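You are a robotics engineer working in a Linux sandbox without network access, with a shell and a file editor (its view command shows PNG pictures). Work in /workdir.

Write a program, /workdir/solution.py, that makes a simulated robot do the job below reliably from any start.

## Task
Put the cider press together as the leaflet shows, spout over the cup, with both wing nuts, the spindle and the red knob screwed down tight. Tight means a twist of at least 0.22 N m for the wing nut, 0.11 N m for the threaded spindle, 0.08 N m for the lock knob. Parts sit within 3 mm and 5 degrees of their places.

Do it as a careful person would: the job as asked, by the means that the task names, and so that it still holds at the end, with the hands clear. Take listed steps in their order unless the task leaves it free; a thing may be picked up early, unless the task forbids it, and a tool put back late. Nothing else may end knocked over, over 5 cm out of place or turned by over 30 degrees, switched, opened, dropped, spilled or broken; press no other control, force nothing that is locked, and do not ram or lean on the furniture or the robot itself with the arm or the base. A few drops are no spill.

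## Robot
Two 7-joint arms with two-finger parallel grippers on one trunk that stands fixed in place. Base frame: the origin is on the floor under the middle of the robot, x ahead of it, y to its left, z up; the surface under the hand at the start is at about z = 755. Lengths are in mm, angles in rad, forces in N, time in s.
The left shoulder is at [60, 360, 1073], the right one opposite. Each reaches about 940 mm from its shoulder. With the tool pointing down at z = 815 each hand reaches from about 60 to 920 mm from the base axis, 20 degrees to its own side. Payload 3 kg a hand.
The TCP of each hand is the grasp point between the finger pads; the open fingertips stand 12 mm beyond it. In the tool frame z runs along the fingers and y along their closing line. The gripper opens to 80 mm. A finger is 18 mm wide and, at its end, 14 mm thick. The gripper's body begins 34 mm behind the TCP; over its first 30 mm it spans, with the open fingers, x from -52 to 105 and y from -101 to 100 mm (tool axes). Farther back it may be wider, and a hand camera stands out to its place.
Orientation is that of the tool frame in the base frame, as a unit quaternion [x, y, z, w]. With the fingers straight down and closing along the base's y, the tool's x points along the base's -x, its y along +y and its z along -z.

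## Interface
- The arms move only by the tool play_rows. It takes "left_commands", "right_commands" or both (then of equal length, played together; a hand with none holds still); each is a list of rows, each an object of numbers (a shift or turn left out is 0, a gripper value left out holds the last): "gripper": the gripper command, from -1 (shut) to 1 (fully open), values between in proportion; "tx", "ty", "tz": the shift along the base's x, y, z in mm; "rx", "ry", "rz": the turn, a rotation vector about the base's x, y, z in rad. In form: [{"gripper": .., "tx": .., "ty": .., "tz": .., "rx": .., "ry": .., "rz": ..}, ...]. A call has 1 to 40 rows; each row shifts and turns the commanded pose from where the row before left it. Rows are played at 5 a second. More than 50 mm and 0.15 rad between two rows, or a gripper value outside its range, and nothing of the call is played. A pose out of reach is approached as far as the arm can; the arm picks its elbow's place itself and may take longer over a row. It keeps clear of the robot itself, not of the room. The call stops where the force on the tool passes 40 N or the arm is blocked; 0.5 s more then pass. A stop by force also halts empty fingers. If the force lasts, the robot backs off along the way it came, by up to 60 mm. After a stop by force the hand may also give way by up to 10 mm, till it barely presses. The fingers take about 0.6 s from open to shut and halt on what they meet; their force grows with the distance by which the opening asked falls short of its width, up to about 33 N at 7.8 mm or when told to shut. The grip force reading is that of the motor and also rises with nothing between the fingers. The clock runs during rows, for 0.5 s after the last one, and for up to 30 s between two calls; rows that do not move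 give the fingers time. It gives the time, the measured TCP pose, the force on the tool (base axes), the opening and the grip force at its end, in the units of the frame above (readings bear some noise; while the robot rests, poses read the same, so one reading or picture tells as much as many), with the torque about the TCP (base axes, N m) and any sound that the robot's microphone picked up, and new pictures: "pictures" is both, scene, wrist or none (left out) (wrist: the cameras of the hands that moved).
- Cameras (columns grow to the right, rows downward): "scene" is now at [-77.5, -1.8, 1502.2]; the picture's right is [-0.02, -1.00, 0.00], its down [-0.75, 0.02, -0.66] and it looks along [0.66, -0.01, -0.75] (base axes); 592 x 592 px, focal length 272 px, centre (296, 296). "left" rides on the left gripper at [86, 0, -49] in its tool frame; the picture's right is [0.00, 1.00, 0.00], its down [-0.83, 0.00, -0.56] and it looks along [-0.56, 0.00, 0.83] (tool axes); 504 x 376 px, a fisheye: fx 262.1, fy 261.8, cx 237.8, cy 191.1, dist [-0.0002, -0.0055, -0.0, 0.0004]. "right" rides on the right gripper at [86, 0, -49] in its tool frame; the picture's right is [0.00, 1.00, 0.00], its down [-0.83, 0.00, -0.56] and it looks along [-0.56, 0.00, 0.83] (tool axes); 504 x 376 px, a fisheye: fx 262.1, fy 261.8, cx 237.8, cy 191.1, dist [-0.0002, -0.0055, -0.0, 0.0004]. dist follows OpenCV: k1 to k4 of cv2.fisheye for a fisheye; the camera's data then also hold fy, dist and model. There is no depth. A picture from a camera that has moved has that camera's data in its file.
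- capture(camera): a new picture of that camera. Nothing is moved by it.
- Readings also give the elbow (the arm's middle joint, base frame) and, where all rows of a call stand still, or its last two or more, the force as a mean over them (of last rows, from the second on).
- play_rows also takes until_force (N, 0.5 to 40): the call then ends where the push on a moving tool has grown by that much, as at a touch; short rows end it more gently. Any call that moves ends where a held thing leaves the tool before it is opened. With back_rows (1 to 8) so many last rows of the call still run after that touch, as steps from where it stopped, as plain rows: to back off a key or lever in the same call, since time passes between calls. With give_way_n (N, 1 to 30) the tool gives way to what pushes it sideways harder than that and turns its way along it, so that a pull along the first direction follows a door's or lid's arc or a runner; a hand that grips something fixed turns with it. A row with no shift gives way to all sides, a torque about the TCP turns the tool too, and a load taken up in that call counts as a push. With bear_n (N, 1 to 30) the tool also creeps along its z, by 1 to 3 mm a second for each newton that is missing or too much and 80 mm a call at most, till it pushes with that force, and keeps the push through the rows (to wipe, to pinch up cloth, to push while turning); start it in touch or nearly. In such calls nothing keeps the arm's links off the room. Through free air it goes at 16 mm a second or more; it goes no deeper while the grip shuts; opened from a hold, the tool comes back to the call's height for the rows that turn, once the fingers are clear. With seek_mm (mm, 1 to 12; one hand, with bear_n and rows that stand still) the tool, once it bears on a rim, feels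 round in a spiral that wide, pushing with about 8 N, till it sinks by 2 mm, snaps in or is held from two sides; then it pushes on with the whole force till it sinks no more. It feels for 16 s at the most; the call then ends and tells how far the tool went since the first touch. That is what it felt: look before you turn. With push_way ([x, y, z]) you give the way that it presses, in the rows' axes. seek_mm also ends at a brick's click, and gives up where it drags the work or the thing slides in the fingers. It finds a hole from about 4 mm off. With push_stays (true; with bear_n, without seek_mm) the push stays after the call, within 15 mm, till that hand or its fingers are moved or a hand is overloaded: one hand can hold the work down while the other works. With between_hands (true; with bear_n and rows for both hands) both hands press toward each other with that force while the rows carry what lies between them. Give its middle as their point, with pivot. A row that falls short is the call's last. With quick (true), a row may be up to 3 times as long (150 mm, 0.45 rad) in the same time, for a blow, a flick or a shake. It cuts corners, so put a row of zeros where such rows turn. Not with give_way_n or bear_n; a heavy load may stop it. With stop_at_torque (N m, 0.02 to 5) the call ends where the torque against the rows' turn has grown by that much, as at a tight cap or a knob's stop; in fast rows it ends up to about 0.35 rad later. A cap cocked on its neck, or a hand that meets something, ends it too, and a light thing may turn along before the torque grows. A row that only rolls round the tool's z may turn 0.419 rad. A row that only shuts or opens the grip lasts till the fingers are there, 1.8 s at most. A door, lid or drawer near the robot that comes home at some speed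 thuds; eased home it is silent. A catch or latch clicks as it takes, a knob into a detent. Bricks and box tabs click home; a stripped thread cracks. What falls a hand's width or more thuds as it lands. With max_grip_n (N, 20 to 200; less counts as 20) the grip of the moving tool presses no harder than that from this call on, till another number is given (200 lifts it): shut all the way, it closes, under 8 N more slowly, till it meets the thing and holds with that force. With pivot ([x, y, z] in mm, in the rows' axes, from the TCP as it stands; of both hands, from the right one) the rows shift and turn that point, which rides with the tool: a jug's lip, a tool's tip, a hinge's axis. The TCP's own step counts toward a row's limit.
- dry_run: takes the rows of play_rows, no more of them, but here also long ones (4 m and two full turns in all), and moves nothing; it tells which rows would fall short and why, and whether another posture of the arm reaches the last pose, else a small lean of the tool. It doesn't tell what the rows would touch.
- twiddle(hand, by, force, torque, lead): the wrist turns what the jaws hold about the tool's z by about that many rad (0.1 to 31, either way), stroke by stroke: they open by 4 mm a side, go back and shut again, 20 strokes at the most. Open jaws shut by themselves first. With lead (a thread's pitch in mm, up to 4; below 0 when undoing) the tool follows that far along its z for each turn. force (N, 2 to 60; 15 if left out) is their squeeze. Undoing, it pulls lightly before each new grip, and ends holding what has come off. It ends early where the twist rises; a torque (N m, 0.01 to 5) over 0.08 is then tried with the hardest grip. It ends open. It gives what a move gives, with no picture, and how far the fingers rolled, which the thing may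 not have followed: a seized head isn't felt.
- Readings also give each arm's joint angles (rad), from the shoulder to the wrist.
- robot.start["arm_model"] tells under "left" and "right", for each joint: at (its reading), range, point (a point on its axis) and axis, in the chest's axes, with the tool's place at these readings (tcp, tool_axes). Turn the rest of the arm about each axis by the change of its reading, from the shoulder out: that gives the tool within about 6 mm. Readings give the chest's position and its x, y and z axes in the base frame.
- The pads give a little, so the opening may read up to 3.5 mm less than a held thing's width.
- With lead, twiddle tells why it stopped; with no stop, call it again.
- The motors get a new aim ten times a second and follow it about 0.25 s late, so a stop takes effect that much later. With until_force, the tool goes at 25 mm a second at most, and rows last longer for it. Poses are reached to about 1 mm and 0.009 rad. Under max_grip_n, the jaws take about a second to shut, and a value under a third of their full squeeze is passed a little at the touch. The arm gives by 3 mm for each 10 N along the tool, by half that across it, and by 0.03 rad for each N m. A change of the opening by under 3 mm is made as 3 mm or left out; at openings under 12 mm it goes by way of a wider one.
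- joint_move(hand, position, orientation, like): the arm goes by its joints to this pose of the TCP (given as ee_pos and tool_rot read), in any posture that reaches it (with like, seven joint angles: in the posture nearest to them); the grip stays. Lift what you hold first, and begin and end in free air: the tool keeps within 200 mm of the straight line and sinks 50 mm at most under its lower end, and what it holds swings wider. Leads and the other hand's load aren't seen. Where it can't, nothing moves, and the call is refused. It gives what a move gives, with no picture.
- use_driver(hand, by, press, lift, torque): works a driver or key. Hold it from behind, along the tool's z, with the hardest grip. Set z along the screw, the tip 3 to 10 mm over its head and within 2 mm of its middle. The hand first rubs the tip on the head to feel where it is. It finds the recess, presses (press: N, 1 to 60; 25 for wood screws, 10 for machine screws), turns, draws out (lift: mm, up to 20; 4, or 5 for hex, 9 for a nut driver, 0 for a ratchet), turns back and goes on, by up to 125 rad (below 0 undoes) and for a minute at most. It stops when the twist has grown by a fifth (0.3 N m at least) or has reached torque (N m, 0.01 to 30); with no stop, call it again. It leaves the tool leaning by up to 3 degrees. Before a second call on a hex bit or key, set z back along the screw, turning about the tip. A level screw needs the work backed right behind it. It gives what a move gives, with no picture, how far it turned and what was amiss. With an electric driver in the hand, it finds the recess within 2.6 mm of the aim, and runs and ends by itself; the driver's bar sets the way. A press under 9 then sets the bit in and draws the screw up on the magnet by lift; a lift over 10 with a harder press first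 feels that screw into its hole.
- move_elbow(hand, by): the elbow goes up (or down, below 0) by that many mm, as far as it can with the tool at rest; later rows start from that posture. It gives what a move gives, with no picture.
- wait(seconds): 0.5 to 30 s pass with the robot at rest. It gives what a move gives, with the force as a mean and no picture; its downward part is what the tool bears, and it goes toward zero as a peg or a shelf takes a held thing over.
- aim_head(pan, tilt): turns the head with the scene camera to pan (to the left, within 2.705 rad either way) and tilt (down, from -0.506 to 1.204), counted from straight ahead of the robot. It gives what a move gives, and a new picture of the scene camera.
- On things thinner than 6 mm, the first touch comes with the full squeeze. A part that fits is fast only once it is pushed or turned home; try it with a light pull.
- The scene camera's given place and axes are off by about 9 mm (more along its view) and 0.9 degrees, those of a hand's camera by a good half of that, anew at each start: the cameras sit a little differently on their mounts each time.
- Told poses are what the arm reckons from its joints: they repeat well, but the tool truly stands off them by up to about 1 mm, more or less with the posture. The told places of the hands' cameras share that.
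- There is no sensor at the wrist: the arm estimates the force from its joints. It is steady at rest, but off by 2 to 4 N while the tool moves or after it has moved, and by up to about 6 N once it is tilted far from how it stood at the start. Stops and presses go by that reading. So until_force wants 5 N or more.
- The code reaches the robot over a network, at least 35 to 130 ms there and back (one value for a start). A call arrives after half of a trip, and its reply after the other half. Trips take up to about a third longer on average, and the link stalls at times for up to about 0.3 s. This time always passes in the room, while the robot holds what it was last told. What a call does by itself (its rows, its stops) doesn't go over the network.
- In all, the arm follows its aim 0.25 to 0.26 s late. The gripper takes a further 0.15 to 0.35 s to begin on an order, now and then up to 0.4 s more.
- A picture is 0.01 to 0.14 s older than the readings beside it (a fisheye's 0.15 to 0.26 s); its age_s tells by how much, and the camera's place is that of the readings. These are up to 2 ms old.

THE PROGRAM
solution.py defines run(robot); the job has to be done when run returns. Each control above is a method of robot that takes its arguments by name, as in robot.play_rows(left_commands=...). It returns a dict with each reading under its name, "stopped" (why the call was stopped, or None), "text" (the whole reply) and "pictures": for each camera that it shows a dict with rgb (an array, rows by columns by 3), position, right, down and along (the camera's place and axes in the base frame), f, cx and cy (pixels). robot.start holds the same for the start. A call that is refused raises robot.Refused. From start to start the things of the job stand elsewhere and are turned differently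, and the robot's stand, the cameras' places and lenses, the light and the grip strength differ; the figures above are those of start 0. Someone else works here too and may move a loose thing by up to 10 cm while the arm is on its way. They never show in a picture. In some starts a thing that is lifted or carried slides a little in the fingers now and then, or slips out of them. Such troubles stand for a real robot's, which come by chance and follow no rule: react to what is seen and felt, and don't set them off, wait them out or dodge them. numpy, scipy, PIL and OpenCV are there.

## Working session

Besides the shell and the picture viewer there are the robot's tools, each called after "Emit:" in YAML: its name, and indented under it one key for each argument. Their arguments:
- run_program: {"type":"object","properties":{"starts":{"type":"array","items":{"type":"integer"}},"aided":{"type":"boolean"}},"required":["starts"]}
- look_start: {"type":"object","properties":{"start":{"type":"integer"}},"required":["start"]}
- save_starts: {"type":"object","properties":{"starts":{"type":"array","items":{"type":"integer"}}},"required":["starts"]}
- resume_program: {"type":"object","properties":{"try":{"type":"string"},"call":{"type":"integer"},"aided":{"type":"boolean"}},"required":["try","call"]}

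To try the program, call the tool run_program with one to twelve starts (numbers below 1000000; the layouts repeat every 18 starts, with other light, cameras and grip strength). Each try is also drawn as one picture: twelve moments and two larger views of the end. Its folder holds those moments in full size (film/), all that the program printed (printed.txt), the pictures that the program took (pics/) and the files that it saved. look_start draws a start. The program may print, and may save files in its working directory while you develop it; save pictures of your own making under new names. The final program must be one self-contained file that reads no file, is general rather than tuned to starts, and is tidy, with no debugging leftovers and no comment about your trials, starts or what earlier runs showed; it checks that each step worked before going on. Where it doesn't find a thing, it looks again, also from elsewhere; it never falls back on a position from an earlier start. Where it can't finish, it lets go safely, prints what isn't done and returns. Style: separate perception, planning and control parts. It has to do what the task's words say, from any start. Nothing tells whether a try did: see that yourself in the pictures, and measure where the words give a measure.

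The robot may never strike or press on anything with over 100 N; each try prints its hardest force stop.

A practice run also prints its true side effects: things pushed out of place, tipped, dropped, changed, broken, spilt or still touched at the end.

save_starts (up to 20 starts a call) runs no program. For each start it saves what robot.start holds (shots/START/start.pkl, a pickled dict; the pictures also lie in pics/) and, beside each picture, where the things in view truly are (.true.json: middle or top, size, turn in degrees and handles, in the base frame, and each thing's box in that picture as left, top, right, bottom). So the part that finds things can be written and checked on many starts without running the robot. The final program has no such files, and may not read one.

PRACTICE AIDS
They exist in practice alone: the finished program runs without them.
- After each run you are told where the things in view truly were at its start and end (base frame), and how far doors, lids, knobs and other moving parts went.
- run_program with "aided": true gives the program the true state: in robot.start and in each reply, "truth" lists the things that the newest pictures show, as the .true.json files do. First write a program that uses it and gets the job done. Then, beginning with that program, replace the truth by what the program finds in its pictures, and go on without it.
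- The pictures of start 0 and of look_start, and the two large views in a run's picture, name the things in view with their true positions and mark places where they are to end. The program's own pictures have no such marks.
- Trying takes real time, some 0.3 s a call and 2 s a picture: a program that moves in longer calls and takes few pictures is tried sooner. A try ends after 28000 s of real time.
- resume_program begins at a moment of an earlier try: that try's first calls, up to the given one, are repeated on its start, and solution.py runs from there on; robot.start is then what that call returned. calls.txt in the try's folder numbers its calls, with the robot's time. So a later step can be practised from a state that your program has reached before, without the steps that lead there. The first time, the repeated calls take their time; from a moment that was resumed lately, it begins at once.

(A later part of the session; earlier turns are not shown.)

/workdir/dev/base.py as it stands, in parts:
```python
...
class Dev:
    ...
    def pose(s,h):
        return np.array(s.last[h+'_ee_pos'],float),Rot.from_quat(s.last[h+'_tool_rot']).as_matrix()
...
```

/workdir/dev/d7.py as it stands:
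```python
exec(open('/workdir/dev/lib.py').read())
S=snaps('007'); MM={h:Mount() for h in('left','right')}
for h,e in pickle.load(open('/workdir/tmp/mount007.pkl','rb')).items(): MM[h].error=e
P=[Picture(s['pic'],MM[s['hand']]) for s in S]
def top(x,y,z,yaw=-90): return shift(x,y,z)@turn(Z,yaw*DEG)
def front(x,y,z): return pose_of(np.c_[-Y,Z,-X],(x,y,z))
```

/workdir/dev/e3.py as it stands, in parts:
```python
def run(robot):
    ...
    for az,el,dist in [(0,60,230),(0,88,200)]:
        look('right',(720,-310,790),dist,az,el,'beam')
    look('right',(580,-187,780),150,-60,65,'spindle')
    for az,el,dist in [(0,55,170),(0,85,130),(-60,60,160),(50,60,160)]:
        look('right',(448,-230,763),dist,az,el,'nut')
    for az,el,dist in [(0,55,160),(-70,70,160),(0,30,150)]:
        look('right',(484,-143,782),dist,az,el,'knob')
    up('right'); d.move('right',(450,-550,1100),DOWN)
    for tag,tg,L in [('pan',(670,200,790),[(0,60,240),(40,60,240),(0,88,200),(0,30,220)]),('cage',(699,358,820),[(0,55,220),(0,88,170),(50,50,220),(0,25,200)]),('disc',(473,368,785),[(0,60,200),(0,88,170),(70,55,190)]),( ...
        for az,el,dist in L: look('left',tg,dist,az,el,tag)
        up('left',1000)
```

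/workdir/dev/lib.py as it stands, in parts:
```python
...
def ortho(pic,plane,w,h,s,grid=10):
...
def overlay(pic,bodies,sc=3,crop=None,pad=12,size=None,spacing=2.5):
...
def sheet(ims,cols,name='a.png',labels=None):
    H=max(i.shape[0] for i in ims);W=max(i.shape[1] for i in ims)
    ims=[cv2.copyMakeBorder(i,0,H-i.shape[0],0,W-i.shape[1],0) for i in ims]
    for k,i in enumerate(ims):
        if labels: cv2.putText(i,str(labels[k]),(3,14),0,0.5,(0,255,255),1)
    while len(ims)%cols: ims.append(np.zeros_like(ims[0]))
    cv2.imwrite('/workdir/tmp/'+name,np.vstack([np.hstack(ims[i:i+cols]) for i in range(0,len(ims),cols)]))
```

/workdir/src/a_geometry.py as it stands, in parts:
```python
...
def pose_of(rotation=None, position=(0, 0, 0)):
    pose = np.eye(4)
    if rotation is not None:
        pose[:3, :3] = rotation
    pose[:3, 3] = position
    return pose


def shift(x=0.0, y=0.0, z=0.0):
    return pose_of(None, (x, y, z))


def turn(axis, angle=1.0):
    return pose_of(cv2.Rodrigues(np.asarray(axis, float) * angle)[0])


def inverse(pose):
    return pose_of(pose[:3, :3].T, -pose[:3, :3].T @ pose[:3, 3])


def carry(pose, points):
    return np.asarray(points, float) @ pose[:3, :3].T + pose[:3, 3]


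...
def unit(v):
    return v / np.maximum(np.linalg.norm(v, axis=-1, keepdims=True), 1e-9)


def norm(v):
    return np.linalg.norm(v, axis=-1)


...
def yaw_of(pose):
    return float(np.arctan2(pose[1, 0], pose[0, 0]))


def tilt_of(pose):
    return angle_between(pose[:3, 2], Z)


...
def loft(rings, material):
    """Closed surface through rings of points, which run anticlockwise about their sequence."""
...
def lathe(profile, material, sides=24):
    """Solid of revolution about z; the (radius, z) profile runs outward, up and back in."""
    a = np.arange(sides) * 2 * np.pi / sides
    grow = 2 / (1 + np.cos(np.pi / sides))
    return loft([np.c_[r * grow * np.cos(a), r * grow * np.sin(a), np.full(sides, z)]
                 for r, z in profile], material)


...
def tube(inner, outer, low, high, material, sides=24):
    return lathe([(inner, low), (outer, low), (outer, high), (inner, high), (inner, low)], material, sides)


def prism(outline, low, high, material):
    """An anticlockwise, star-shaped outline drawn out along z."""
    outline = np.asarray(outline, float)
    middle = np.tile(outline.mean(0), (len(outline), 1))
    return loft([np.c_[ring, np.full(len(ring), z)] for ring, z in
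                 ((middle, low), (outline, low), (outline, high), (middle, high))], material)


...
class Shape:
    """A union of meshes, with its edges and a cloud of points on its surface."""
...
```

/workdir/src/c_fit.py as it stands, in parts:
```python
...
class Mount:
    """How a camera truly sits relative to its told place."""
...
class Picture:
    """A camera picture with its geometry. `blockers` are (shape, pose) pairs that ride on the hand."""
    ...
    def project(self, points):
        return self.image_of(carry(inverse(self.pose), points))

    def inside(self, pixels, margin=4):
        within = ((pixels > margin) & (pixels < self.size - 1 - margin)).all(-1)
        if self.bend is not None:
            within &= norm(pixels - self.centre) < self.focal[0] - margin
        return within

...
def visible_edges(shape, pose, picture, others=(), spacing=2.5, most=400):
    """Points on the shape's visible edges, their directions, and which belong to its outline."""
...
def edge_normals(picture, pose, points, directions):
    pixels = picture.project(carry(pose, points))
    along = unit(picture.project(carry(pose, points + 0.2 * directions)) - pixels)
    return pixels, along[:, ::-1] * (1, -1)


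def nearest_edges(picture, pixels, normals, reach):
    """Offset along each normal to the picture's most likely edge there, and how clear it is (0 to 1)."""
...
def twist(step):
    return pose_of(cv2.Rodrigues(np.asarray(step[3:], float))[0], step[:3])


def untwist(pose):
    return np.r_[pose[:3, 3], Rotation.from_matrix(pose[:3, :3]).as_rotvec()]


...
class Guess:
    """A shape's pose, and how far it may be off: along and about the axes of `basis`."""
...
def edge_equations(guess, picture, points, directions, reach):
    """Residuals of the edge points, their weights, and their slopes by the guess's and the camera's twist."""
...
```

View /workdir/tmp/a.png

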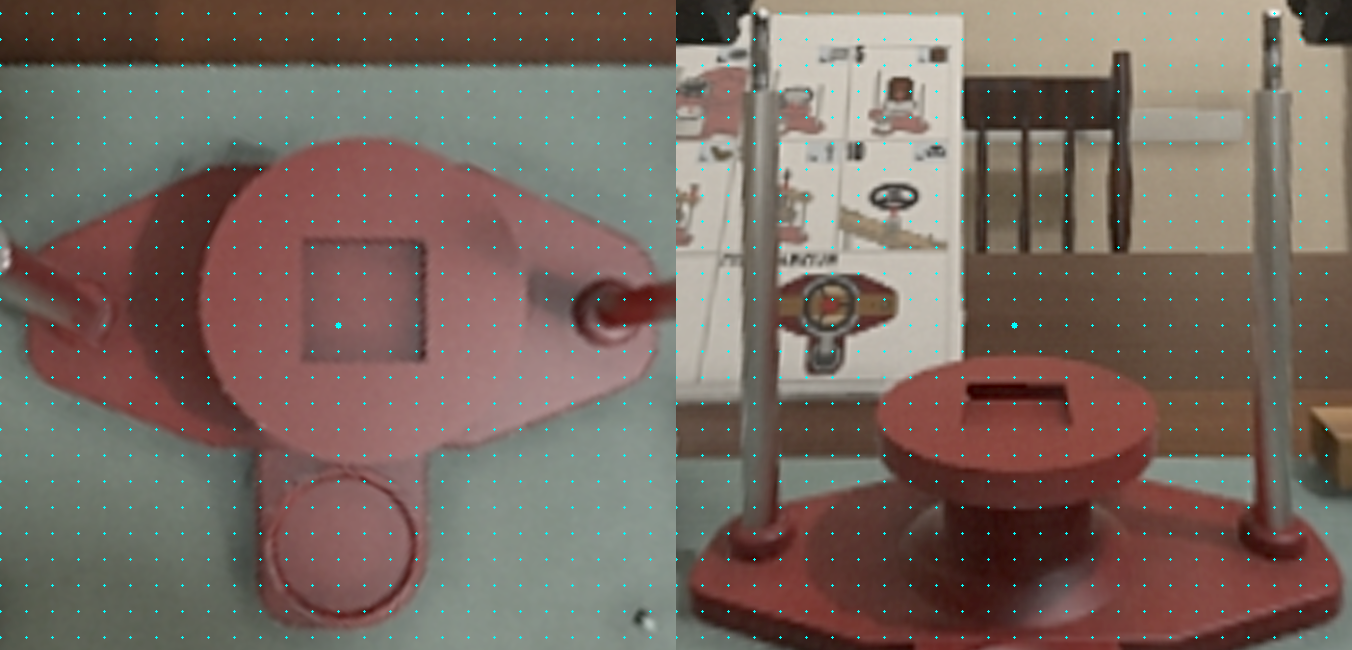

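View /workdir/tmp/b.png

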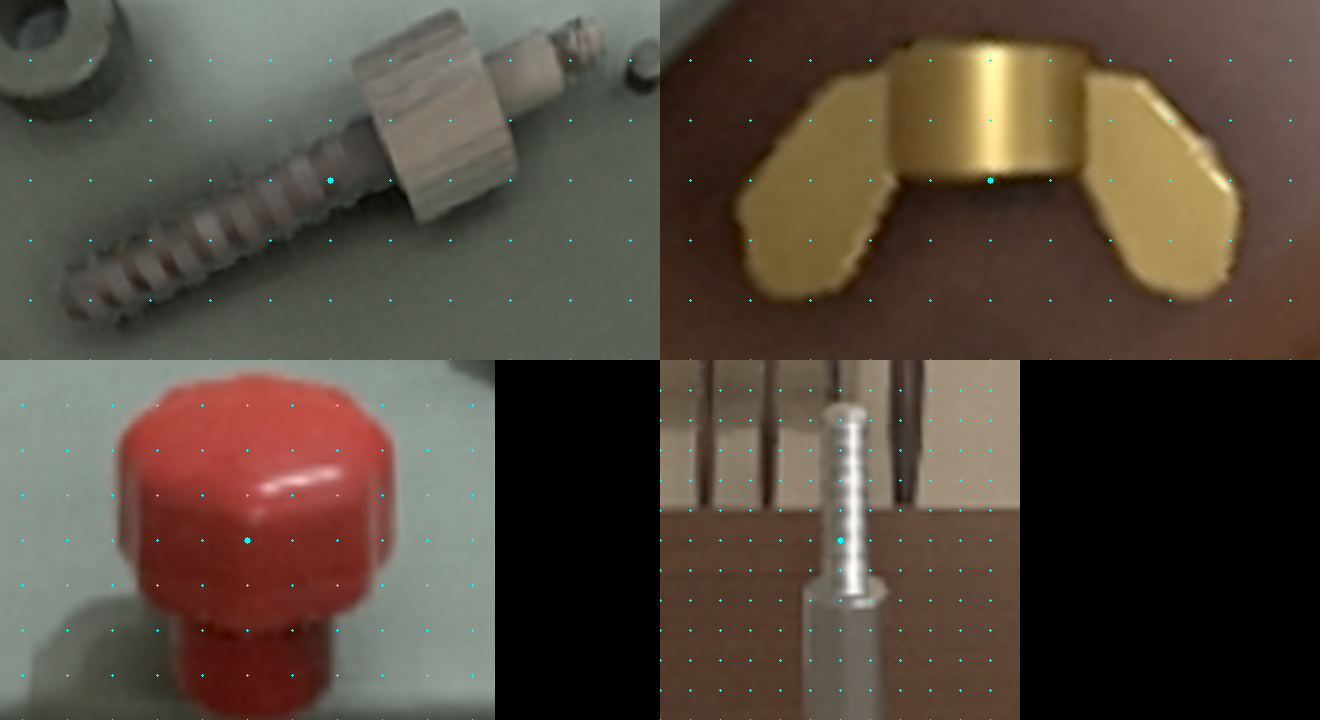

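```bash
cd /workdir; cat > dev/tune.py <<'E'
exec(open('/workdir/dev/d7.py').read())
import re
def mirrored(half): return list(half)+[(x,-y) for x,y in half[::-1]]
def ring_of(mesh,n,start=0): return [mesh.at(turn(Z,start+k*2*np.pi/n)) for k in range(n)]
def arc(x,y,r,a0,a1,n): return [(x+r*np.cos(a),y+r*np.sin(a)) for a in np.linspace(a0,a1,n)]
def fluted(profile,n,depth,material):
    a=np.arange(4*n)*np.pi/(2*n)
    return loft([np.c_[r*(1-depth*abs(np.sin(n*a/2)))*np.cos(a),r*(1-depth*abs(np.sin(n*a/2)))*np.sin(a),np.full(4*n,z)] for r,z in profile],material)
# <name=value> marks a tunable number
M={}
M['frame']='''[prism([(<a=55>,-<b=45>),(<a>,<b>),(<c=22>,<d=116>),(<e=8>,122),(-<e>,122),(-<c>,<d>),(-<a>,<b>),(-<a>,-<b>),(-<c>,-<d>),(-<e>,-122),(<e>,-122),(<c>,-<d>)],0,<h=12>,'paint'),
 prism([(-45,-<tw=33>),(-45,<tw>)]+arc(-<cx=90>,0,<tw>,np.pi/2,1.5*np.pi,11),0,<th=8>,'paint'),
 tube(<ri=26.5>,<ro=30>,5,<rh=13>,'paint').at(shift(-<cx>)),
 lathe([(0,5),(<f=45>,5),(<nr=28>,28),(<nr>,<p0=58>),(<pr=52>,<p0>),(<pr>,<p1=68>),(0,<p1>)],'paint',32),
 box(-<s=20>,<s>,-<s>,<s>,<p1>-1,<p1>+0.1,'paint'),
 *ring_of(lathe([(0,5),(<br=12>,5),(<br>,<bh=20>),(0,<bh>)],'paint',16).at(shift(0,<py=100>)),2),
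 *ring_of(lathe([(0,15),(<r=7>,15),(<r>,<sh=191>),(<sr=4>,<sh>),(<sr>,<t=220>),(0,<t>)],'steel',16).at(shift(0,<py>)),2)]'''
M['board']='''[box(-135,135,-400,400,-12,0,'board'),
 *[rod(3,-1,<ph=7>,'board',12).at(shift(<px=-85>,y)) for y in (<y1=-120>,<y2=-190>,<y3=-290>)],
 tube(<ri=6>,<ro=13>,<t0=56>,64,'board',16).at(shift(<sx=20>,-185)),tube(<ri>,<ro2=13>,-1,<b1=8>,'board',16).at(shift(<sx>,-185)),
 box(<x0=32>,<x1=40>,-185-<w=5>,-185+<w>,-1,63.9,'board'),
 tube(<ci=21>,<co=24>,-1,<ch=20>,'board').at(shift(<cx=-85>,255))]'''
M['beam']='''[box(-<w=18>,<w>,-<l=122>,<l>,0,<h=22>,'beech'),tube(<ri=6>,<ro=13>,<h>-1,<t=28>,'brass'),*ring_of(rod(<r=4.5>,<h>-1,<h>+.1,'iron',16).at(shift(0,<y=100>)),2)]'''
M['wheel']='''[lathe(arc(<R=42.5>,<zr=6>,<r=5.5>,-np.pi,np.pi,11),'iron',32),tube(<ri=5.3>,<ro=12>,0,<h=12>,'iron'),*ring_of(box(8,40,-<w=3.5>,<w>,<s0=3>,<s1=9>,'iron'),3)]'''
M['cup']='''[lathe([(0,0),(<r0=24>,0),(<ro=25>,3),(<ro>,<h=40>),(<ri=22>,<h>),(<ri2=22>,<f=3>),(0,<f>)],'enamel',32)]'''
M['strainer']='''[lathe([(0,0),(<r1=8>,1),(<r2=16>,6),(<r3=20>,<z0=18>),(<ro=28>,<z0>),(<ro>,<h=26>),(<ri=20>,<h>),(15,8),(0,3)],'steel',32)]'''
M['pan']='''[lathe([(0,<z0=6>),(<r0=59>,<z0>),(<ro=60>,<h=26>),(<ri=57>,<h>),(<ri2=57>,<f=9>),(0,<f>)],'steel',32),box(-19,19,-19,19,0,7,'steel'),box(-<l=88>,-55,-<w=11>,<w>,<z0>,<f>,'steel'),*[box(-<l>,-58,y-<t=1>,y+<t>,<f>,<sh=20>,'steel') for y in (<t>-<w>,<w>-<t>)]]'''
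M['cage']='''[lathe([(0,0),(<r0=45>,0),(<ro=45>,<h=75>),(<ri=38>,<h>),(<ri>,<f=55>),(0,<f>)],'oak',32),tube(44,<rb=46>,<a=8>,<b=16>,'iron',32),tube(44,<rb>,<c=56>,<d=64>,'iron',32)]'''
M['disc']='''[rod(<r=37>,0,<h=10>,'beech',32),lathe([(0,9),(<fr=16>,9),(<fr>,<fh=13>),(<kr=13>,<fh>),(<kr2=13>,<t=38>),(0,<t>)],'iron')]'''
M['nut']='''[tube(4,<r=8.5>,0,<h=11>,'brass',16),*ring_of(prism([(7.5,<a=2.5>),(<b=12.5>,<a>),(<c=20.5>,<d=13>),(<e=20.3>,<f=18>),(<g=17.5>,<i=21>),(<j=12.5>,<k=20>),(7.5,<l=10.8>)],-<t=2>,<t>,'brass').at(turn(X,np.pi/2)),2)]'''
M['knob']='''[rod(<r=8.5>,0,13,'red',16),fluted([(0,<a=12>),(<b=13>,<a>),(<c=15>,<d=15>),(<c>,<e=27>),(<f=12>,<h=30>),(0,<h>)],8,<dp=0.7>/15,'red')]'''
M['spindle']='''[lathe([(0,0),(3.5,0),(<r=5>,2),(<r>,<a=58>),(<c=13>,<a>),(<c>,<b=76>),(<s=5>,<b>),(<s>,<d=88>),(<t=3.3>,<d>),(<t>,<h=99>),(0,<h>)],'steel',16)]'''
def params(n): return {k:float(v) for k,v in re.findall(r'<(\w+)=([-\d.]+)>',M[n])}
def source(n,p): return re.sub(r'<(\w+)(=[-\d.]+)?>',lambda m:'(%g)'%p[m.group(1)],M[n])
def build(n,p): return Shape(*eval(source(n,p)),spacing=8)
def lying(x,y,z,dirdeg,tilt,mid): return shift(x,y,z)@turn(Z,dirdeg*DEG)@turn(Y,tilt*DEG)@turn(Z,np.pi/2)@shift(0,0,-mid)
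REST=(3,3,1,.003,.003,.1); FREE=(3,3,1,.1,.1,.1)
OBJ=[('board',shift(615,-20,767),(1,1,.3,.001,.001,.005)),('frame',shift(651,-20,767),REST),('beam',shift(720,-290,775),(1,1,.3,.003,.003,.01)),('wheel',shift(620,-335,779)@turn(Z,-np.pi/2),(1,1,.3,.003,.003,.1)),
 ('cup',shift(530,145,767),REST),('strainer',shift(456,232,755),FREE),('pan',shift(676,190,773),REST),('cage',shift(699,358,767),REST),
 ('disc',lying(473,368,785,135,20,19),FREE),('nut',lying(453,-199,763.5,137,90,10.5),FREE),('nut',lying(438,-262,763.5,64,90,10.5),FREE),('knob',shift(484,-143,767),REST),('spindle',lying(580,-187,778,-142,83,50),FREE)]
try: PAR,POSES=pickle.load(open('/workdir/tmp/tune.pkl','rb'))
except FileNotFoundError: PAR,POSES={n:params(n) for n in M},[o[1] for o in OBJ]
SH={n:build(n,PAR[n]) for n in M}
HANDBOX=Shape(*[box(-10.5,10.5,y0,y1,-8,13,'x') for y0,y1 in((39,56),(-56,-39))],*[box(-12,12,y0,y1,-36,-6,'x') for y0,y1 in((46,68),(-68,-46))],box(-22,22,-102,102,-100,-34,'x'))
for s,p in zip(S,P): p.blockers=[(HANDBOX,pose_of(s['pose'][1],s['pose'][0]))]
def views(k,lim=420):
    n=OBJ[k][0]; c=carry(POSES[k],SH[n].middle)
    return [p for p in P if n=='board' or (p.inside(p.project(c),20) and norm(p.eye-c)<(lim if SH[n].radius>40 else 260))]
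def others(k): return [(SH[o[0]],POSES[j]) for j,o in enumerate(OBJ) if j!=k]
def tune(k,reach=2):
    n=OBJ[k][0]; p=PAR[n]; keys=list(p); V=views(k); oth=others(k)
    g=Guess(SH[n],POSES[k],OBJ[k][2]); g.first=OBJ[k][1]
    fit([g],V,(reach*2,reach),oth); POSES[k]=g.pose
    alt=[build(n,{**p,q:p[q]+.3}) for q in keys]
    A=[];B=[];W=[]
    for v in V:
        pts,d,_=visible_edges(SH[n],g.pose,v,oth,most=900)
        if len(pts)<5: continue
        off,w,J,_=edge_equations(g,v,pts,d,reach); uv,nn=edge_normals(v,g.pose,pts,d)
        cols=[]
        for a in alt:
            # nearest point on the changed shape's edges
            E=a.edges; e=E[:,1]-E[:,0]; t=np.clip(((pts[:,None]-E[:,0])*e).sum(-1)/(e*e).sum(-1),0,1); Q=E[:,0]+t[...,None]*e
            j=np.argmin(norm(Q-pts[:,None])+5*(1-abs(d@unit(e).T)),1); q=Q[np.arange(len(pts)),j]
            cols.append(((v.project(carry(g.pose,q))-uv)*nn).sum(1)/.3)
        A.append(np.c_[J,np.array(cols).T]);B.append(off);W.append(w)
    A,B,W=map(np.concatenate,(A,B,W))
    H=A.T@(A*W[:,None]); lam=np.r_[1/np.array(OBJ[k][2])**2*30,np.full(len(keys),3.)]
    st=np.linalg.solve(H+np.diag(lam),A.T@(W*B))
    for q,s in zip(keys,st[6:]): p[q]+=float(np.clip(s*1.3,-1.5,1.5))
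    POSES[k]=g.basis@twist(st[:6])@inverse(g.basis)@g.pose
    SH[n]=build(n,p)
    return np.mean(W*(0.5+.25*reach)**2)
def save(): pickle.dump((PAR,POSES),open('/workdir/tmp/tune.pkl','wb'))
def show(items,cols,name='a.png',size=330):
    sheet([overlay(P[i],[(SH[OBJ[k][0]],POSES[k])],crop=0,size=size,spacing=4) for k,i in items],cols,name)
E
cat > tmp/t.py <<'E'
exec(open('/workdir/dev/tune.py').read())
show([(1,0),(1,7),(2,15),(3,14),(4,41),(5,38),(6,28),(7,32),(8,35),(9,19),(10,19),(11,24),(12,17),(8,33),(6,27)],5)
E
time python3 tmp/t.py
```

```text
real	0m0.826s
user	0m0.934s
sys	0m0.142s
```

View /workdir/tmp/a.png

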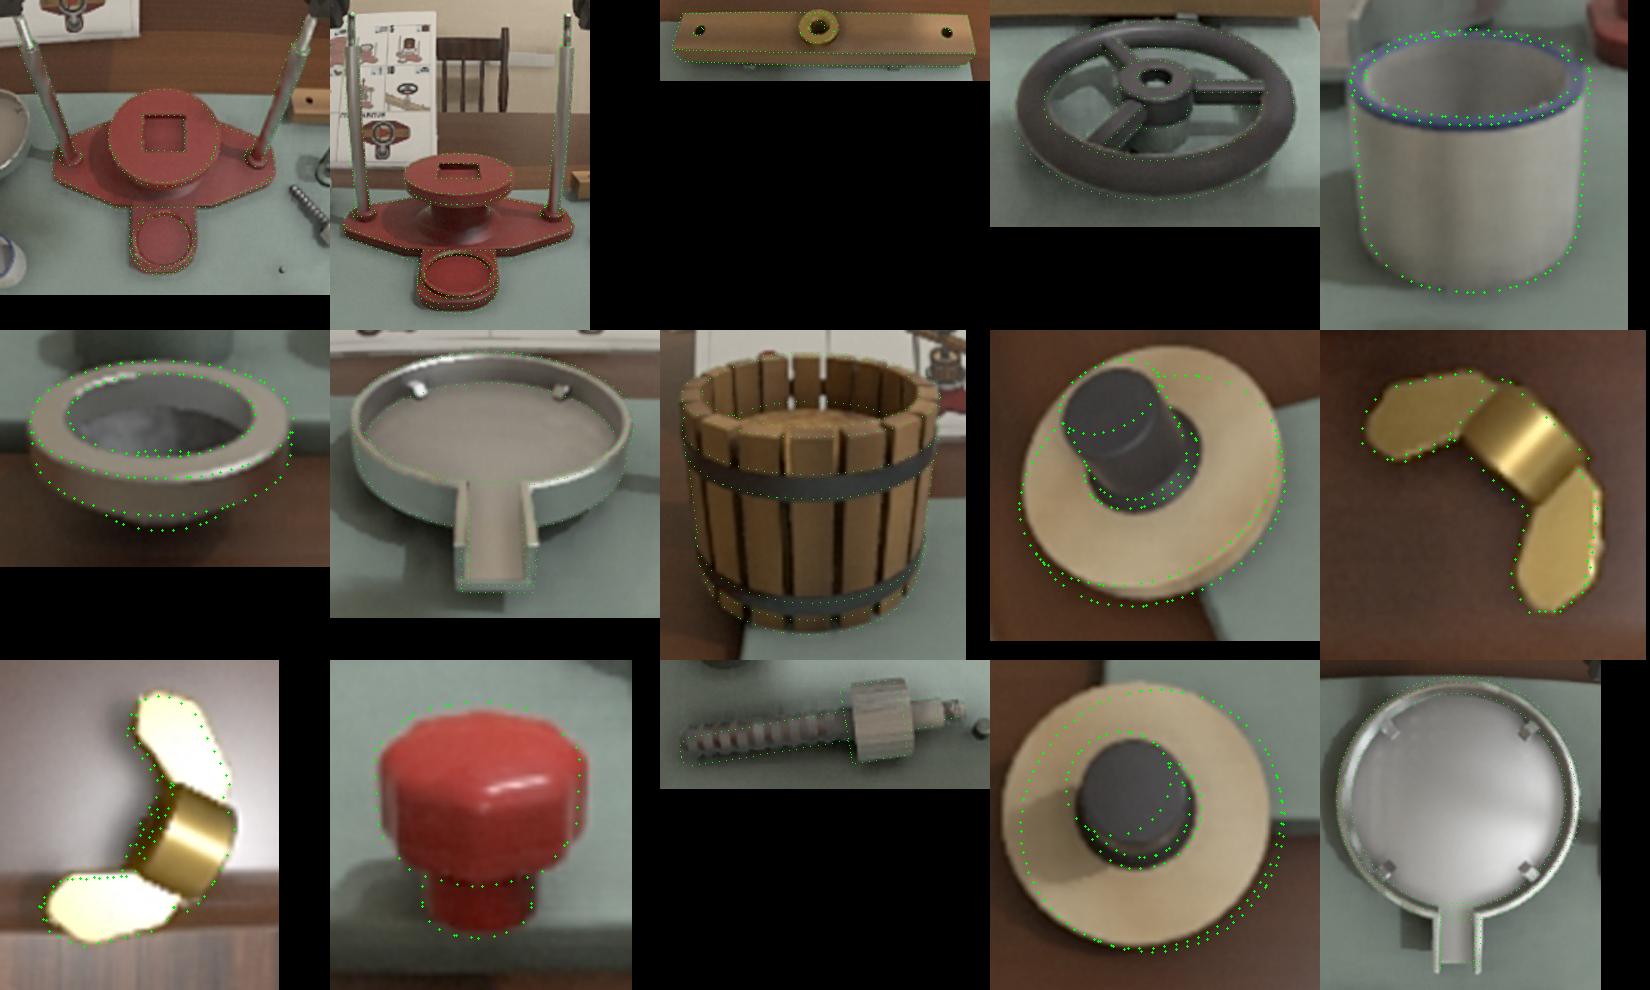

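```bash
cd /workdir; cat > tmp/t.py <<'E'
exec(open('/workdir/dev/tune.py').read())
t=time.time()
POSES[8]=lying(473,368,785,170,20,19)
for k in range(1,13):
    g=Guess(SH[OBJ[k][0]],POSES[k],OBJ[k][2]); fit([g],views(k),(10,7,5,3),others(k)); POSES[k]=g.pose
for it in range(8):
    sc=[tune(k,4 if it<2 else 2.5 if it<4 else 1.8) for k in range(13)]
    for h in MM:
        G=[Guess(SH[o[0]],POSES[k],o[2]) for k,o in enumerate(OBJ)]
        for g,o in zip(G,OBJ): g.spread=(0,)*6
        fit(G,[p for p in P if p.mount is MM[h]][::2],(2,),mount=MM[h],most=150)
    print(it,np.round(sc,2),[untwist(m.error).round(4).tolist() for m in MM.values()],time.time()-t)
save(); pickle.dump({h:m.error for h,m in MM.items()},open('/workdir/tmp/mount007.pkl','wb'))
for n in PAR: print(n,{k:round(v,1) for k,v in PAR[n].items()})
for k,o in enumerate(OBJ): print(o[0],POSES[k][:3,3],carry(POSES[k],SH[o[0]].middle),round(tilt_of(POSES[k])/DEG,1),round(yaw_of(POSES[k])/DEG,1))
show([(1,0),(1,7),(2,16),(3,14),(4,41),(5,38),(6,28),(7,32),(8,35),(9,19),(10,19),(11,24),(12,17),(8,33),(0,14)],5)
E
time python3 tmp/t.py
```

```text
0 [0.66 0.57 0.76 0.66 0.71 0.69 0.56 0.53 0.67 0.65 0.67 0.69 0.56] [[-4.2027, -1.8127, 6.4975, 0.0069, 0.0002, -0.0096], [0.2857, -2.7493, -7.228, -0.0025, 0.0041, -0.0047]] 36.259896993637085
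1 [0.68 0.64 0.8  0.72 0.76 0.73 0.6  0.58 0.76 0.74 0.75 0.77 0.58] [[-4.1865, -1.8653, 6.3801, 0.0065, 0.0001, -0.0096], [0.1536, -2.754, -7.3715, -0.0024, 0.0044, -0.0046]] 69.72381591796875
2 [0.63 0.6  0.76 0.68 0.71 0.68 0.55 0.57 0.74 0.7  0.68 0.64 0.54] [[-4.1867, -1.8194, 6.3326, 0.0068, 0.0, -0.0095], [0.0841, -2.725, -7.4455, -0.0023, 0.0045, -0.0046]] 101.66544389724731
3 [0.63 0.61 0.76 0.67 0.72 0.68 0.56 0.57 0.75 0.7  0.68 0.65 0.55] [[-4.181, -1.8172, 6.2883, 0.0068, -0.0, -0.0095], [0.0486, -2.6918, -7.4848, -0.0022, 0.0046, -0.0046]] 134.19787502288818
4 [0.58 0.57 0.72 0.63 0.68 0.63 0.51 0.54 0.71 0.66 0.65 0.61 0.51] [[-4.1775, -1.826, 6.2503, 0.0068, -0.0001, -0.0094], [0.0186, -2.6634, -7.5071, -0.0022, 0.0046, -0.0047]] 166.26388025283813
5 [0.58 0.57 0.73 0.63 0.69 0.63 0.52 0.54 0.72 0.67 0.65 0.61 0.52] [[-4.1817, -1.8321, 6.2351, 0.0068, -0.0001, -0.0094], [-0.0126, -2.6298, -7.5327, -0.0021, 0.0047, -0.0047]] 196.76718735694885
6 [0.58 0.57 0.73 0.64 0.69 0.64 0.52 0.54 0.72 0.66 0.65 0.61 0.52] [[-4.1832, -1.8408, 6.223, 0.0068, -0.0001, -0.0094], [-0.0062, -2.596, -7.546, -0.0021, 0.0046, -0.0047]] 229.5476577281952
7 [0.58 0.58 0.73 0.64 0.69 0.64 0.52 0.54 0.72 0.66 0.65 0.61 0.52] [[-4.181, -1.8462, 6.2221, 0.0067, -0.0001, -0.0094], [-0.0012, -2.566, -7.5535, -0.002, 0.0046, -0.0048]] 261.3093056678772
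frame {'a': 52.4, 'b': 50.8, 'c': 26.0, 'd': 117.0, 'e': 11.9, 'h': 10.5, 'tw': 32.7, 'cx': 90.8, 'th': 10.0, 'ri': 26.1, 'ro': 29.7, 'rh': 11.6, 'f': 42.5, 'nr': 27.9, 'p0': 55.0, 'pr': 54.0, 'p1': 66.7, 's': 20.6, 'br': 12.4, 'bh': 19.4, 'py': 100.2, 'r': 6.8, 'sh': 188.7, 'sr': 3.6, 't': 219.5}
board {'ph': 7.5, 'px': -85.9, 'y1': -120.3, 'y2': -190.6, 'y3': -290.9, 'ri': 6.6, 'ro': 13.8, 't0': 55.6, 'sx': 19.7, 'ro2': 13.8, 'b1': 10.7, 'x0': 30.8, 'x1': 38.6, 'w': 5.7, 'ci': 21.2, 'co': 23.5, 'ch': 19.7, 'cx': -85.1}
beam {'w': 17.8, 'l': 122.1, 'h': 21.8, 'ri': 6.3, 'ro': 14.6, 't': 28.8, 'r': 4.6, 'y': 100.2}
wheel {'R': 41.8, 'zr': 6.2, 'r': 5.8, 'ri': 5.7, 'ro': 12.3, 'h': 11.7, 'w': 2.3, 's0': 2.0, 's1': 9.1}
cup {'r0': 22.2, 'ro': 25.1, 'h': 39.6, 'ri': 21.6, 'ri2': 21.5, 'f': 4.7}
strainer {'r1': 5.8, 'r2': 12.9, 'r3': 20.0, 'z0': 18.3, 'ro': 27.8, 'h': 26.5, 'ri': 20.3}
pan {'z0': 7.1, 'r0': 59.6, 'ro': 59.5, 'h': 25.1, 'ri': 56.5, 'ri2': 56.1, 'f': 10.0, 'l': 86.7, 'w': 11.1, 't': 0.3, 'sh': 23.3}
cage {'r0': 44.8, 'ro': 45.3, 'h': 74.3, 'ri': 38.4, 'f': 50.7, 'rb': 45.6, 'a': 9.2, 'b': 17.9, 'c': 54.2, 'd': 62.8}
disc {'r': 36.8, 'h': 9.6, 'fr': 16.7, 'fh': 10.2, 'kr': 12.8, 'kr2': 12.7, 't': 35.2}
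nut {'r': 7.6, 'h': 10.6, 'a': 2.0, 'b': 12.4, 'c': 20.5, 'd': 12.0, 'e': 19.7, 'f': 18.1, 'g': 17.4, 'i': 20.7, 'j': 12.0, 'k': 19.1, 'l': 10.0, 't': 0.2}
knob {'r': 8.5, 'a': 12.3, 'b': 13.5, 'c': 15.5, 'd': 13.9, 'e': 25.5, 'f': 13.1, 'h': 27.5, 'dp': 1.1}
spindle {'r': 5.6, 'a': 59.7, 'c': 13.1, 'b': 77.9, 's': 4.7, 'd': 89.9, 't': 3.3, 'h': 97.7}
board [615.75 -20.7  766.03] [615.79 -20.71 792.03] 0.1 0.0
frame [650.97 -21.09 768.  ] [615.99 -21.13 877.68] 0.1 0.1
beam [ 720.81 -291.3   775.25] [ 720.69 -291.34  789.64] 0.5 0.1
wheel [ 620.58 -336.42  779.1 ] [ 620.58 -336.41  784.98] 0.1 -89.7
cup [530.26 145.7  766.1 ] [530.21 145.76 785.91] 0.2 1.3
strainer [455.82 232.51 754.45] [455.76 232.44 767.71] 0.4 2.0
pan [675.28 190.39 773.26] [661.67 190.65 785.67] 0.6 -1.1
cage [699.06 358.27 767.31] [699.11 358.38 804.45] 0.2 1.8
disc [479.12 368.56 768.84] [473.18 368.57 785.4 ] 19.7 -127.8
nut [ 460.6  -206.88  764.53] [ 453.   -199.87  764.87] 88.1 -132.7
nut [ 434.43 -272.28  764.07] [ 438.88 -262.97  764.68] 86.6 154.4
knob [ 484.63 -144.11  767.24] [ 484.62 -144.11  780.97] 0.0 -2.3
spindle [ 620.44 -160.68  772.85] [ 580.52 -188.28  778.44] 83.4 -55.0
real	4m21.958s
user	7m23.316s
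sys	0m1.326s
```

View /workdir/tmp/a.png

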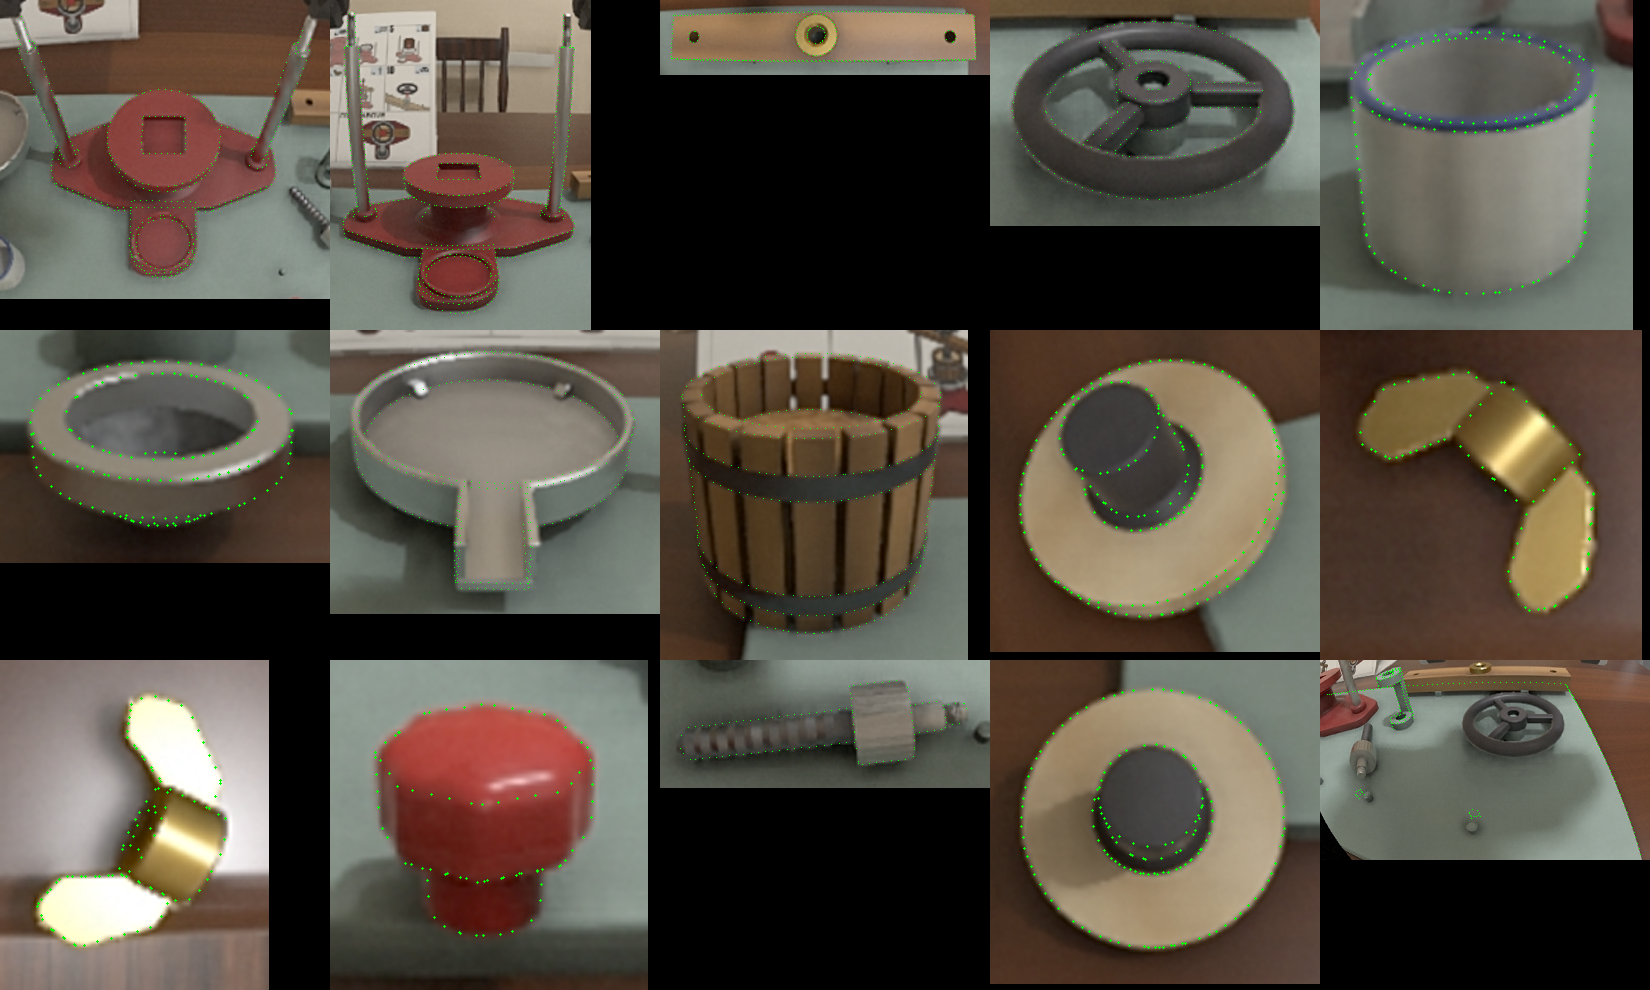

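```bash
cd /workdir; cat > tmp/t.py <<'E'
exec(open('/workdir/dev/tune.py').read())
from scipy.optimize import minimize
def finger(v):
    w,t,z0,z1,y1,w2,y2,z2,y3,z3,y4,z4=v
    side=turn(Z,np.pi/2)@turn(X,np.pi/2)
    pad=box(-w,w,0,t,z0,z1,'iron')
    back=prism([(t,z0),(y2,z2),(y3,z2),(y4,z4),(y1,z1),(t,z1)][:1]+[(y4,z0),(y1,z1),(t,z1)],-w,w,'x').at(side)
    up=prism([(t,z0),(y2,z2),(y3,z2),(y4,z0)],-w2,w2,'x').at(side)
    return [pad,back,up]
def hand(v,o): return Shape(*[m.at(turn(Z,a)@shift(0,o/2)) for a in(0,np.pi) for m in finger(v)],spacing=10)
v=np.array([8.7,8.5,-6,12,13,9,17,-20,25,-20,15,0])
V=[i for i in range(0,42,2)]
for p in P: p.blockers=[]
TT={i:P[i].told@inverse(twist([85.5,0,-49,-.4675,-.468,1.5188])) for i in V}
TT={i:pose_of(S[i]['pose'][1],S[i]['pose'][0]) for i in V}
def score(v,r):
    sh=hand(v,80.1); s=0
    for i in V:
        pts,d,_=visible_edges(sh,TT[i],P[i],spacing=3); uv,n=edge_normals(P[i],TT[i],pts,d); o,c=nearest_edges(P[i],uv,n,r*2)
        s+=np.mean(c/(1+(o/r)**2))
    return -s/len(V)
for r in (3,2,1.2):
    for rep in range(2):
        for k in range(11):
            c=[(score(v+np.eye(12)[k]*d*r/3,r),d) for d in(-1,-.4,0,.4,1)]; v[k]+=min(c)[1]*r/3
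    print(v,min(c))
sh=hand(v,80.1)
ims=[]
for i in (0,10,26,36):
    g=Guess(sh,TT[i],(1,1,1,.003,.003,.003),TT[i]); 
    im=overlay(P[i],[(sh,TT[i])],sc=3); ims.append(np.hstack([im[:330,230:560],im[:330,1030:1360]]))
    fit([g],[P[i]],(3,2,1.5)); print(untwist(inverse(TT[i])@g.pose))
ims+=[ortho(P[13],top(530,-290,767),220,110,3),ortho(P[5],top(530,-200,767),220,110,3)]
sheet(ims,2)
E
time python3 tmp/t.py
```

```text
[  8.3   8.5  -6.   10.   14.4   9.4  15.6 -20.6  23.  -22.   14.    0. ] (np.float64(-0.519857293186143), 0)
[  8.03   8.77  -5.73  10.    14.13   9.4   15.6  -20.6   23.   -23.33  14.     0.  ] (np.float64(-0.42911800624311375), 0)
[  8.19   8.77  -6.13   9.6   13.97   9.24  16.16 -20.2   23.4  -24.13  13.6    0.  ] (np.float64(-0.32472299181200875), -1)
[ 0.39 -1.15  0.37 -0.    0.    0.  ]
[ 0.62 -1.14  0.72 -0.    0.    0.  ]
[ 0.53  0.7   0.62 -0.    0.    0.  ]
[ 1.07  1.1   0.47 -0.    0.    0.  ]
real	0m14.952s
user	0m14.894s
sys	0m0.220s
```

View /workdir/tmp/a.png

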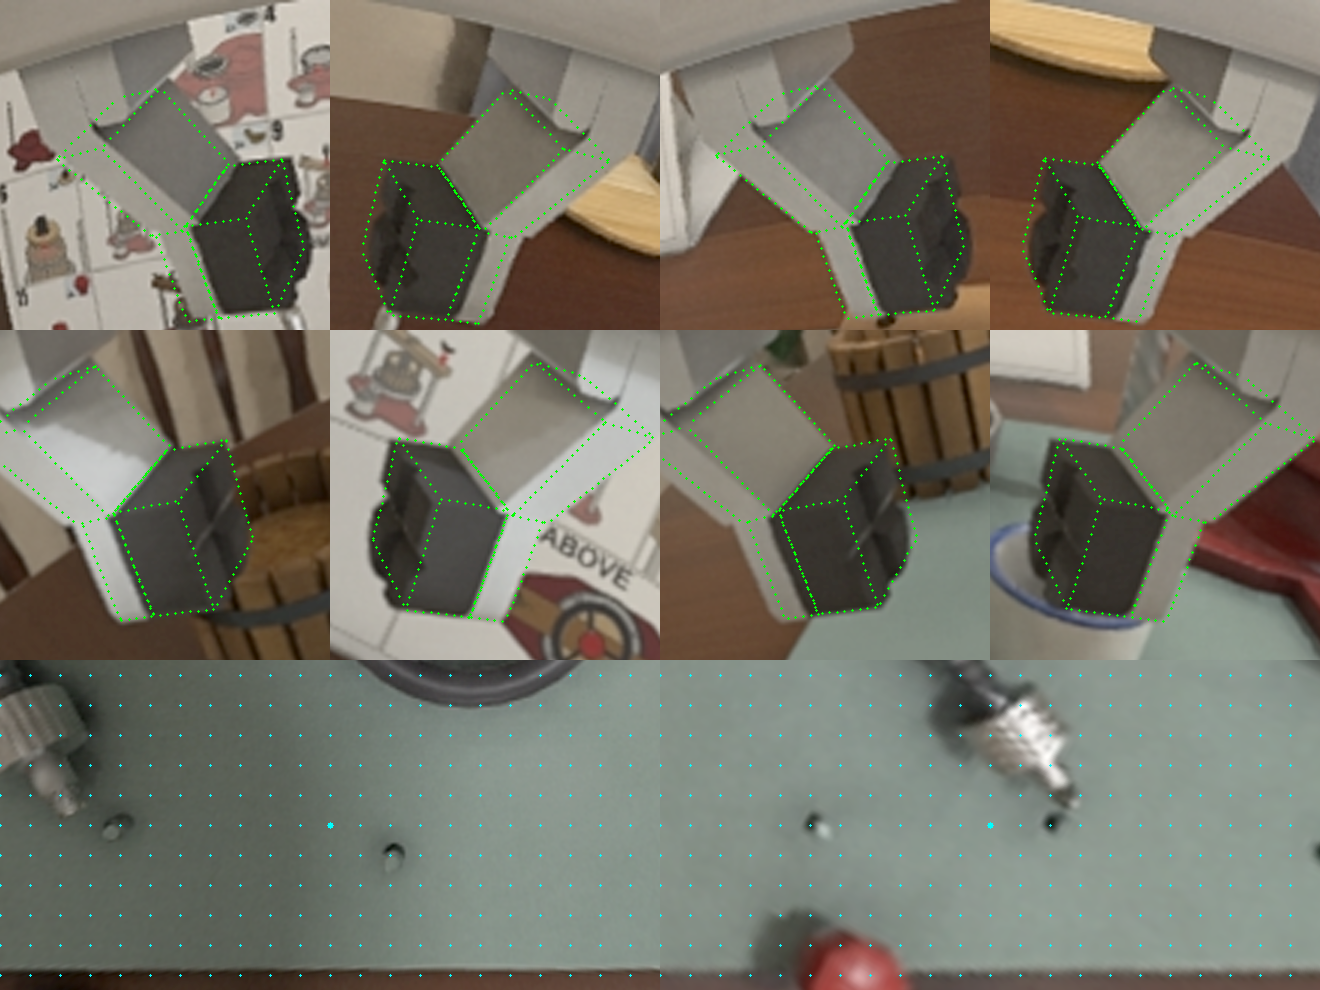

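```bash
cd /workdir; cat > tmp/t.py <<'E'
exec(open('/workdir/dev/tune.py').read())
TRUE={0:shift(615,-20,767),1:shift(650.5,-20,768),2:shift(720,-290,775),3:shift(620,-335,779)@turn(Z,-np.pi/2),4:shift(530,145,767),6:shift(676,190,773),7:shift(699,358,767)}
scene=Shape(*[m.at(T) for k,T in TRUE.items() for m in eval(source(OBJ[k][0],PAR[OBJ[k][0]]))],spacing=30)
for h,idx in(('right',range(0,25)),('left',range(25,42))):
  R=[]
  for i in idx:
    g=Guess(scene,np.eye(4),(2,2,2,0,0,0)); fit([g],[P[i]],(3,2,1.5),most=1500)
    T=pose_of(S[i]['pose'][1],S[i]['pose'][0])
    d=P[i].told[:3,3]-carry(T,[85.5,0,-49]); R.append(np.r_[g.pose[:3,3],d])
    if i%2==0: print(i,T[:3,3],g.pose[:3,3],d)
  R=np.array(R); print('std cam',R[:,:3].std(0),'std tool',(R[:,:3]-R[:,3:]).std(0),'mean',R.mean(0),[np.polyfit(R[:,3+k],R[:,k],1) for k in range(3)])
E
time python3 tmp/t.py
```

```text
0 [ 537.   -20.2 1103.8] [ 0.7  -1.13 -0.35] [ 0.33 -0.93 -0.15]
2 [ 625.7 -126.5 1104.1] [ 0.6  -1.32 -0.68] [ 0.59 -1.17 -0.31]
4 [ 645.    39.3 1117.8] [ 0.26 -1.34 -0.86] [ 0.72 -0.85  0.2 ]
6 [ 447.2  -19.7 1020.7] [ 0.83 -0.92 -0.41] [ 0.25 -0.99 -0.34]
8 [ 583.6 -120.3 1038.4] [ 0.1  -1.03  0.29] [ 0.27 -0.74 -0.39]
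10 [ 577.4 -334.9  946.4] [ 0.56 -0.97  0.15] [ 0.19 -0.94 -0.4 ]
12 [ 620.4 -302.3  928.7] [ 1.04 -0.83 -0.13] [ 0.78 -0.15 -0.01]
14 [ 578.2 -334.8  867.1] [ 0.96 -0.73 -0.17] [ 0.41 -0.95 -0.26]
16 [ 750.7 -309.5  905.5] [ 0.44 -1.29 -0.21] [ 0.12 -0.86  0.23]
18 [ 437.2 -229.7  854.3] [ 0.23 -1.11  0.14] [ 0.17 -0.85 -0.03]
20 [ 448.5 -231.6  846.4] [ 1.6  -1.08  0.42] [ 0.36 -0.68  0.08]
22 [ 478.2 -142.3  865. ] [ 1.09 -0.96  0.02] [ 0.38 -1.07 -0.17]
24 [ 452.5 -143.3  850.4] [-0.56 -0.97 -0.03] [ 0.39 -0.83 -0.35]
std cam [0.44 0.3  0.37] std tool [0.47 0.34 0.43] mean [ 0.6  -1.05 -0.13  0.36 -0.87 -0.12] [array([0.18, 0.53]), array([ 0.35, -0.74]), array([-0.14, -0.15])]
26 [641.1 175.1 942.6] [ 0.09  0.41 -0.61] [-0.29  0.66 -0.03]
28 [578.4 199.9 893.5] [-0.06  1.05 -0.12] [-0.23  0.96 -0.45]
30 [739.1 358.  902. ] [-0.03  0.28  0.56] [0.2  0.81 0.51]
32 [616.4 358.1 906.7] [-0.1   0.45  0.33] [-0.06  0.99 -0.25]
34 [513.1 368.2 866.7] [ 0.53  0.42 -0.43] [-0.35  0.77  0.32]
36 [439.3 230.7 870.4] [-0.35  1.19  0.15] [-0.23  0.88  0.25]
38 [407.4 232.3 848.2] [ 0.    1.03 -0.22] [0.28 1.02 0.15]
40 [571.2 145.  850.2] [ 0.29  0.69 -0.7 ] [-0.28  0.78  0.51]
std cam [0.26 0.3  0.4 ] std tool [0.36 0.29 0.43] mean [ 0.07  0.59  0.01 -0.16  0.82  0.15] [array([-0.07,  0.06]), array([0.66, 0.04]), array([ 0.25, -0.03])]
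real	0m4.154s
user	0m7.768s
sys	0m0.139s
```

```bash
cd /workdir; cat > tmp/t.py <<'E'
exec(open('/workdir/dev/lib.py').read())
R={'left':[],'right':[]}
for i in range(36):
    s=pickle.load(open(f'shots/{i}/start.pkl','rb'))
    for h in R:
        T=pose_of(Rotation.from_quat(s[h+'_tool_rot']).as_matrix(),s[h+'_ee_pos'])
        m=s['arm_model'][h]; tcp=np.array(m['tcp'])@np.array(s['chest axes'])+s['chest position']
        R[h].append(np.r_[untwist(inverse(T)@Picture(s['pictures'][h],Mount()).told),tcp-T[:3,3]])
for h in R: print(np.mean(R[h],0).round(4).tolist(),np.std(R[h],0).round(4).tolist())
print(np.array(R['left'])[:8,:3].T)
E
python3 tmp/t.py
```

```text
[86.0418, 0.1032, -49.0074, -0.4677, -0.468, 1.5198, -0.0373, 0.0135, 0.0028] [0.6887, 0.6121, 0.2217, 0.001, 0.0011, 0.001, 0.1498, 0.1631, 0.174]
[85.8695, -0.0347, -48.8054, -0.4677, -0.4678, 1.5199, -0.0366, 0.0034, -0.0083] [0.6654, 0.7598, 0.3445, 0.0011, 0.0011, 0.001, 0.1256, 0.1694, 0.1689]
[[ 86.8   85.3   85.5   85.6   85.9   86.7   86.7   86.3 ]
 [ -0.6   -0.67   0.5   -0.6    0.7    0.73   0.2   -0.5 ]
 [-49.27 -49.17 -48.83 -49.17 -48.9  -49.3  -49.   -48.9 ]]
```

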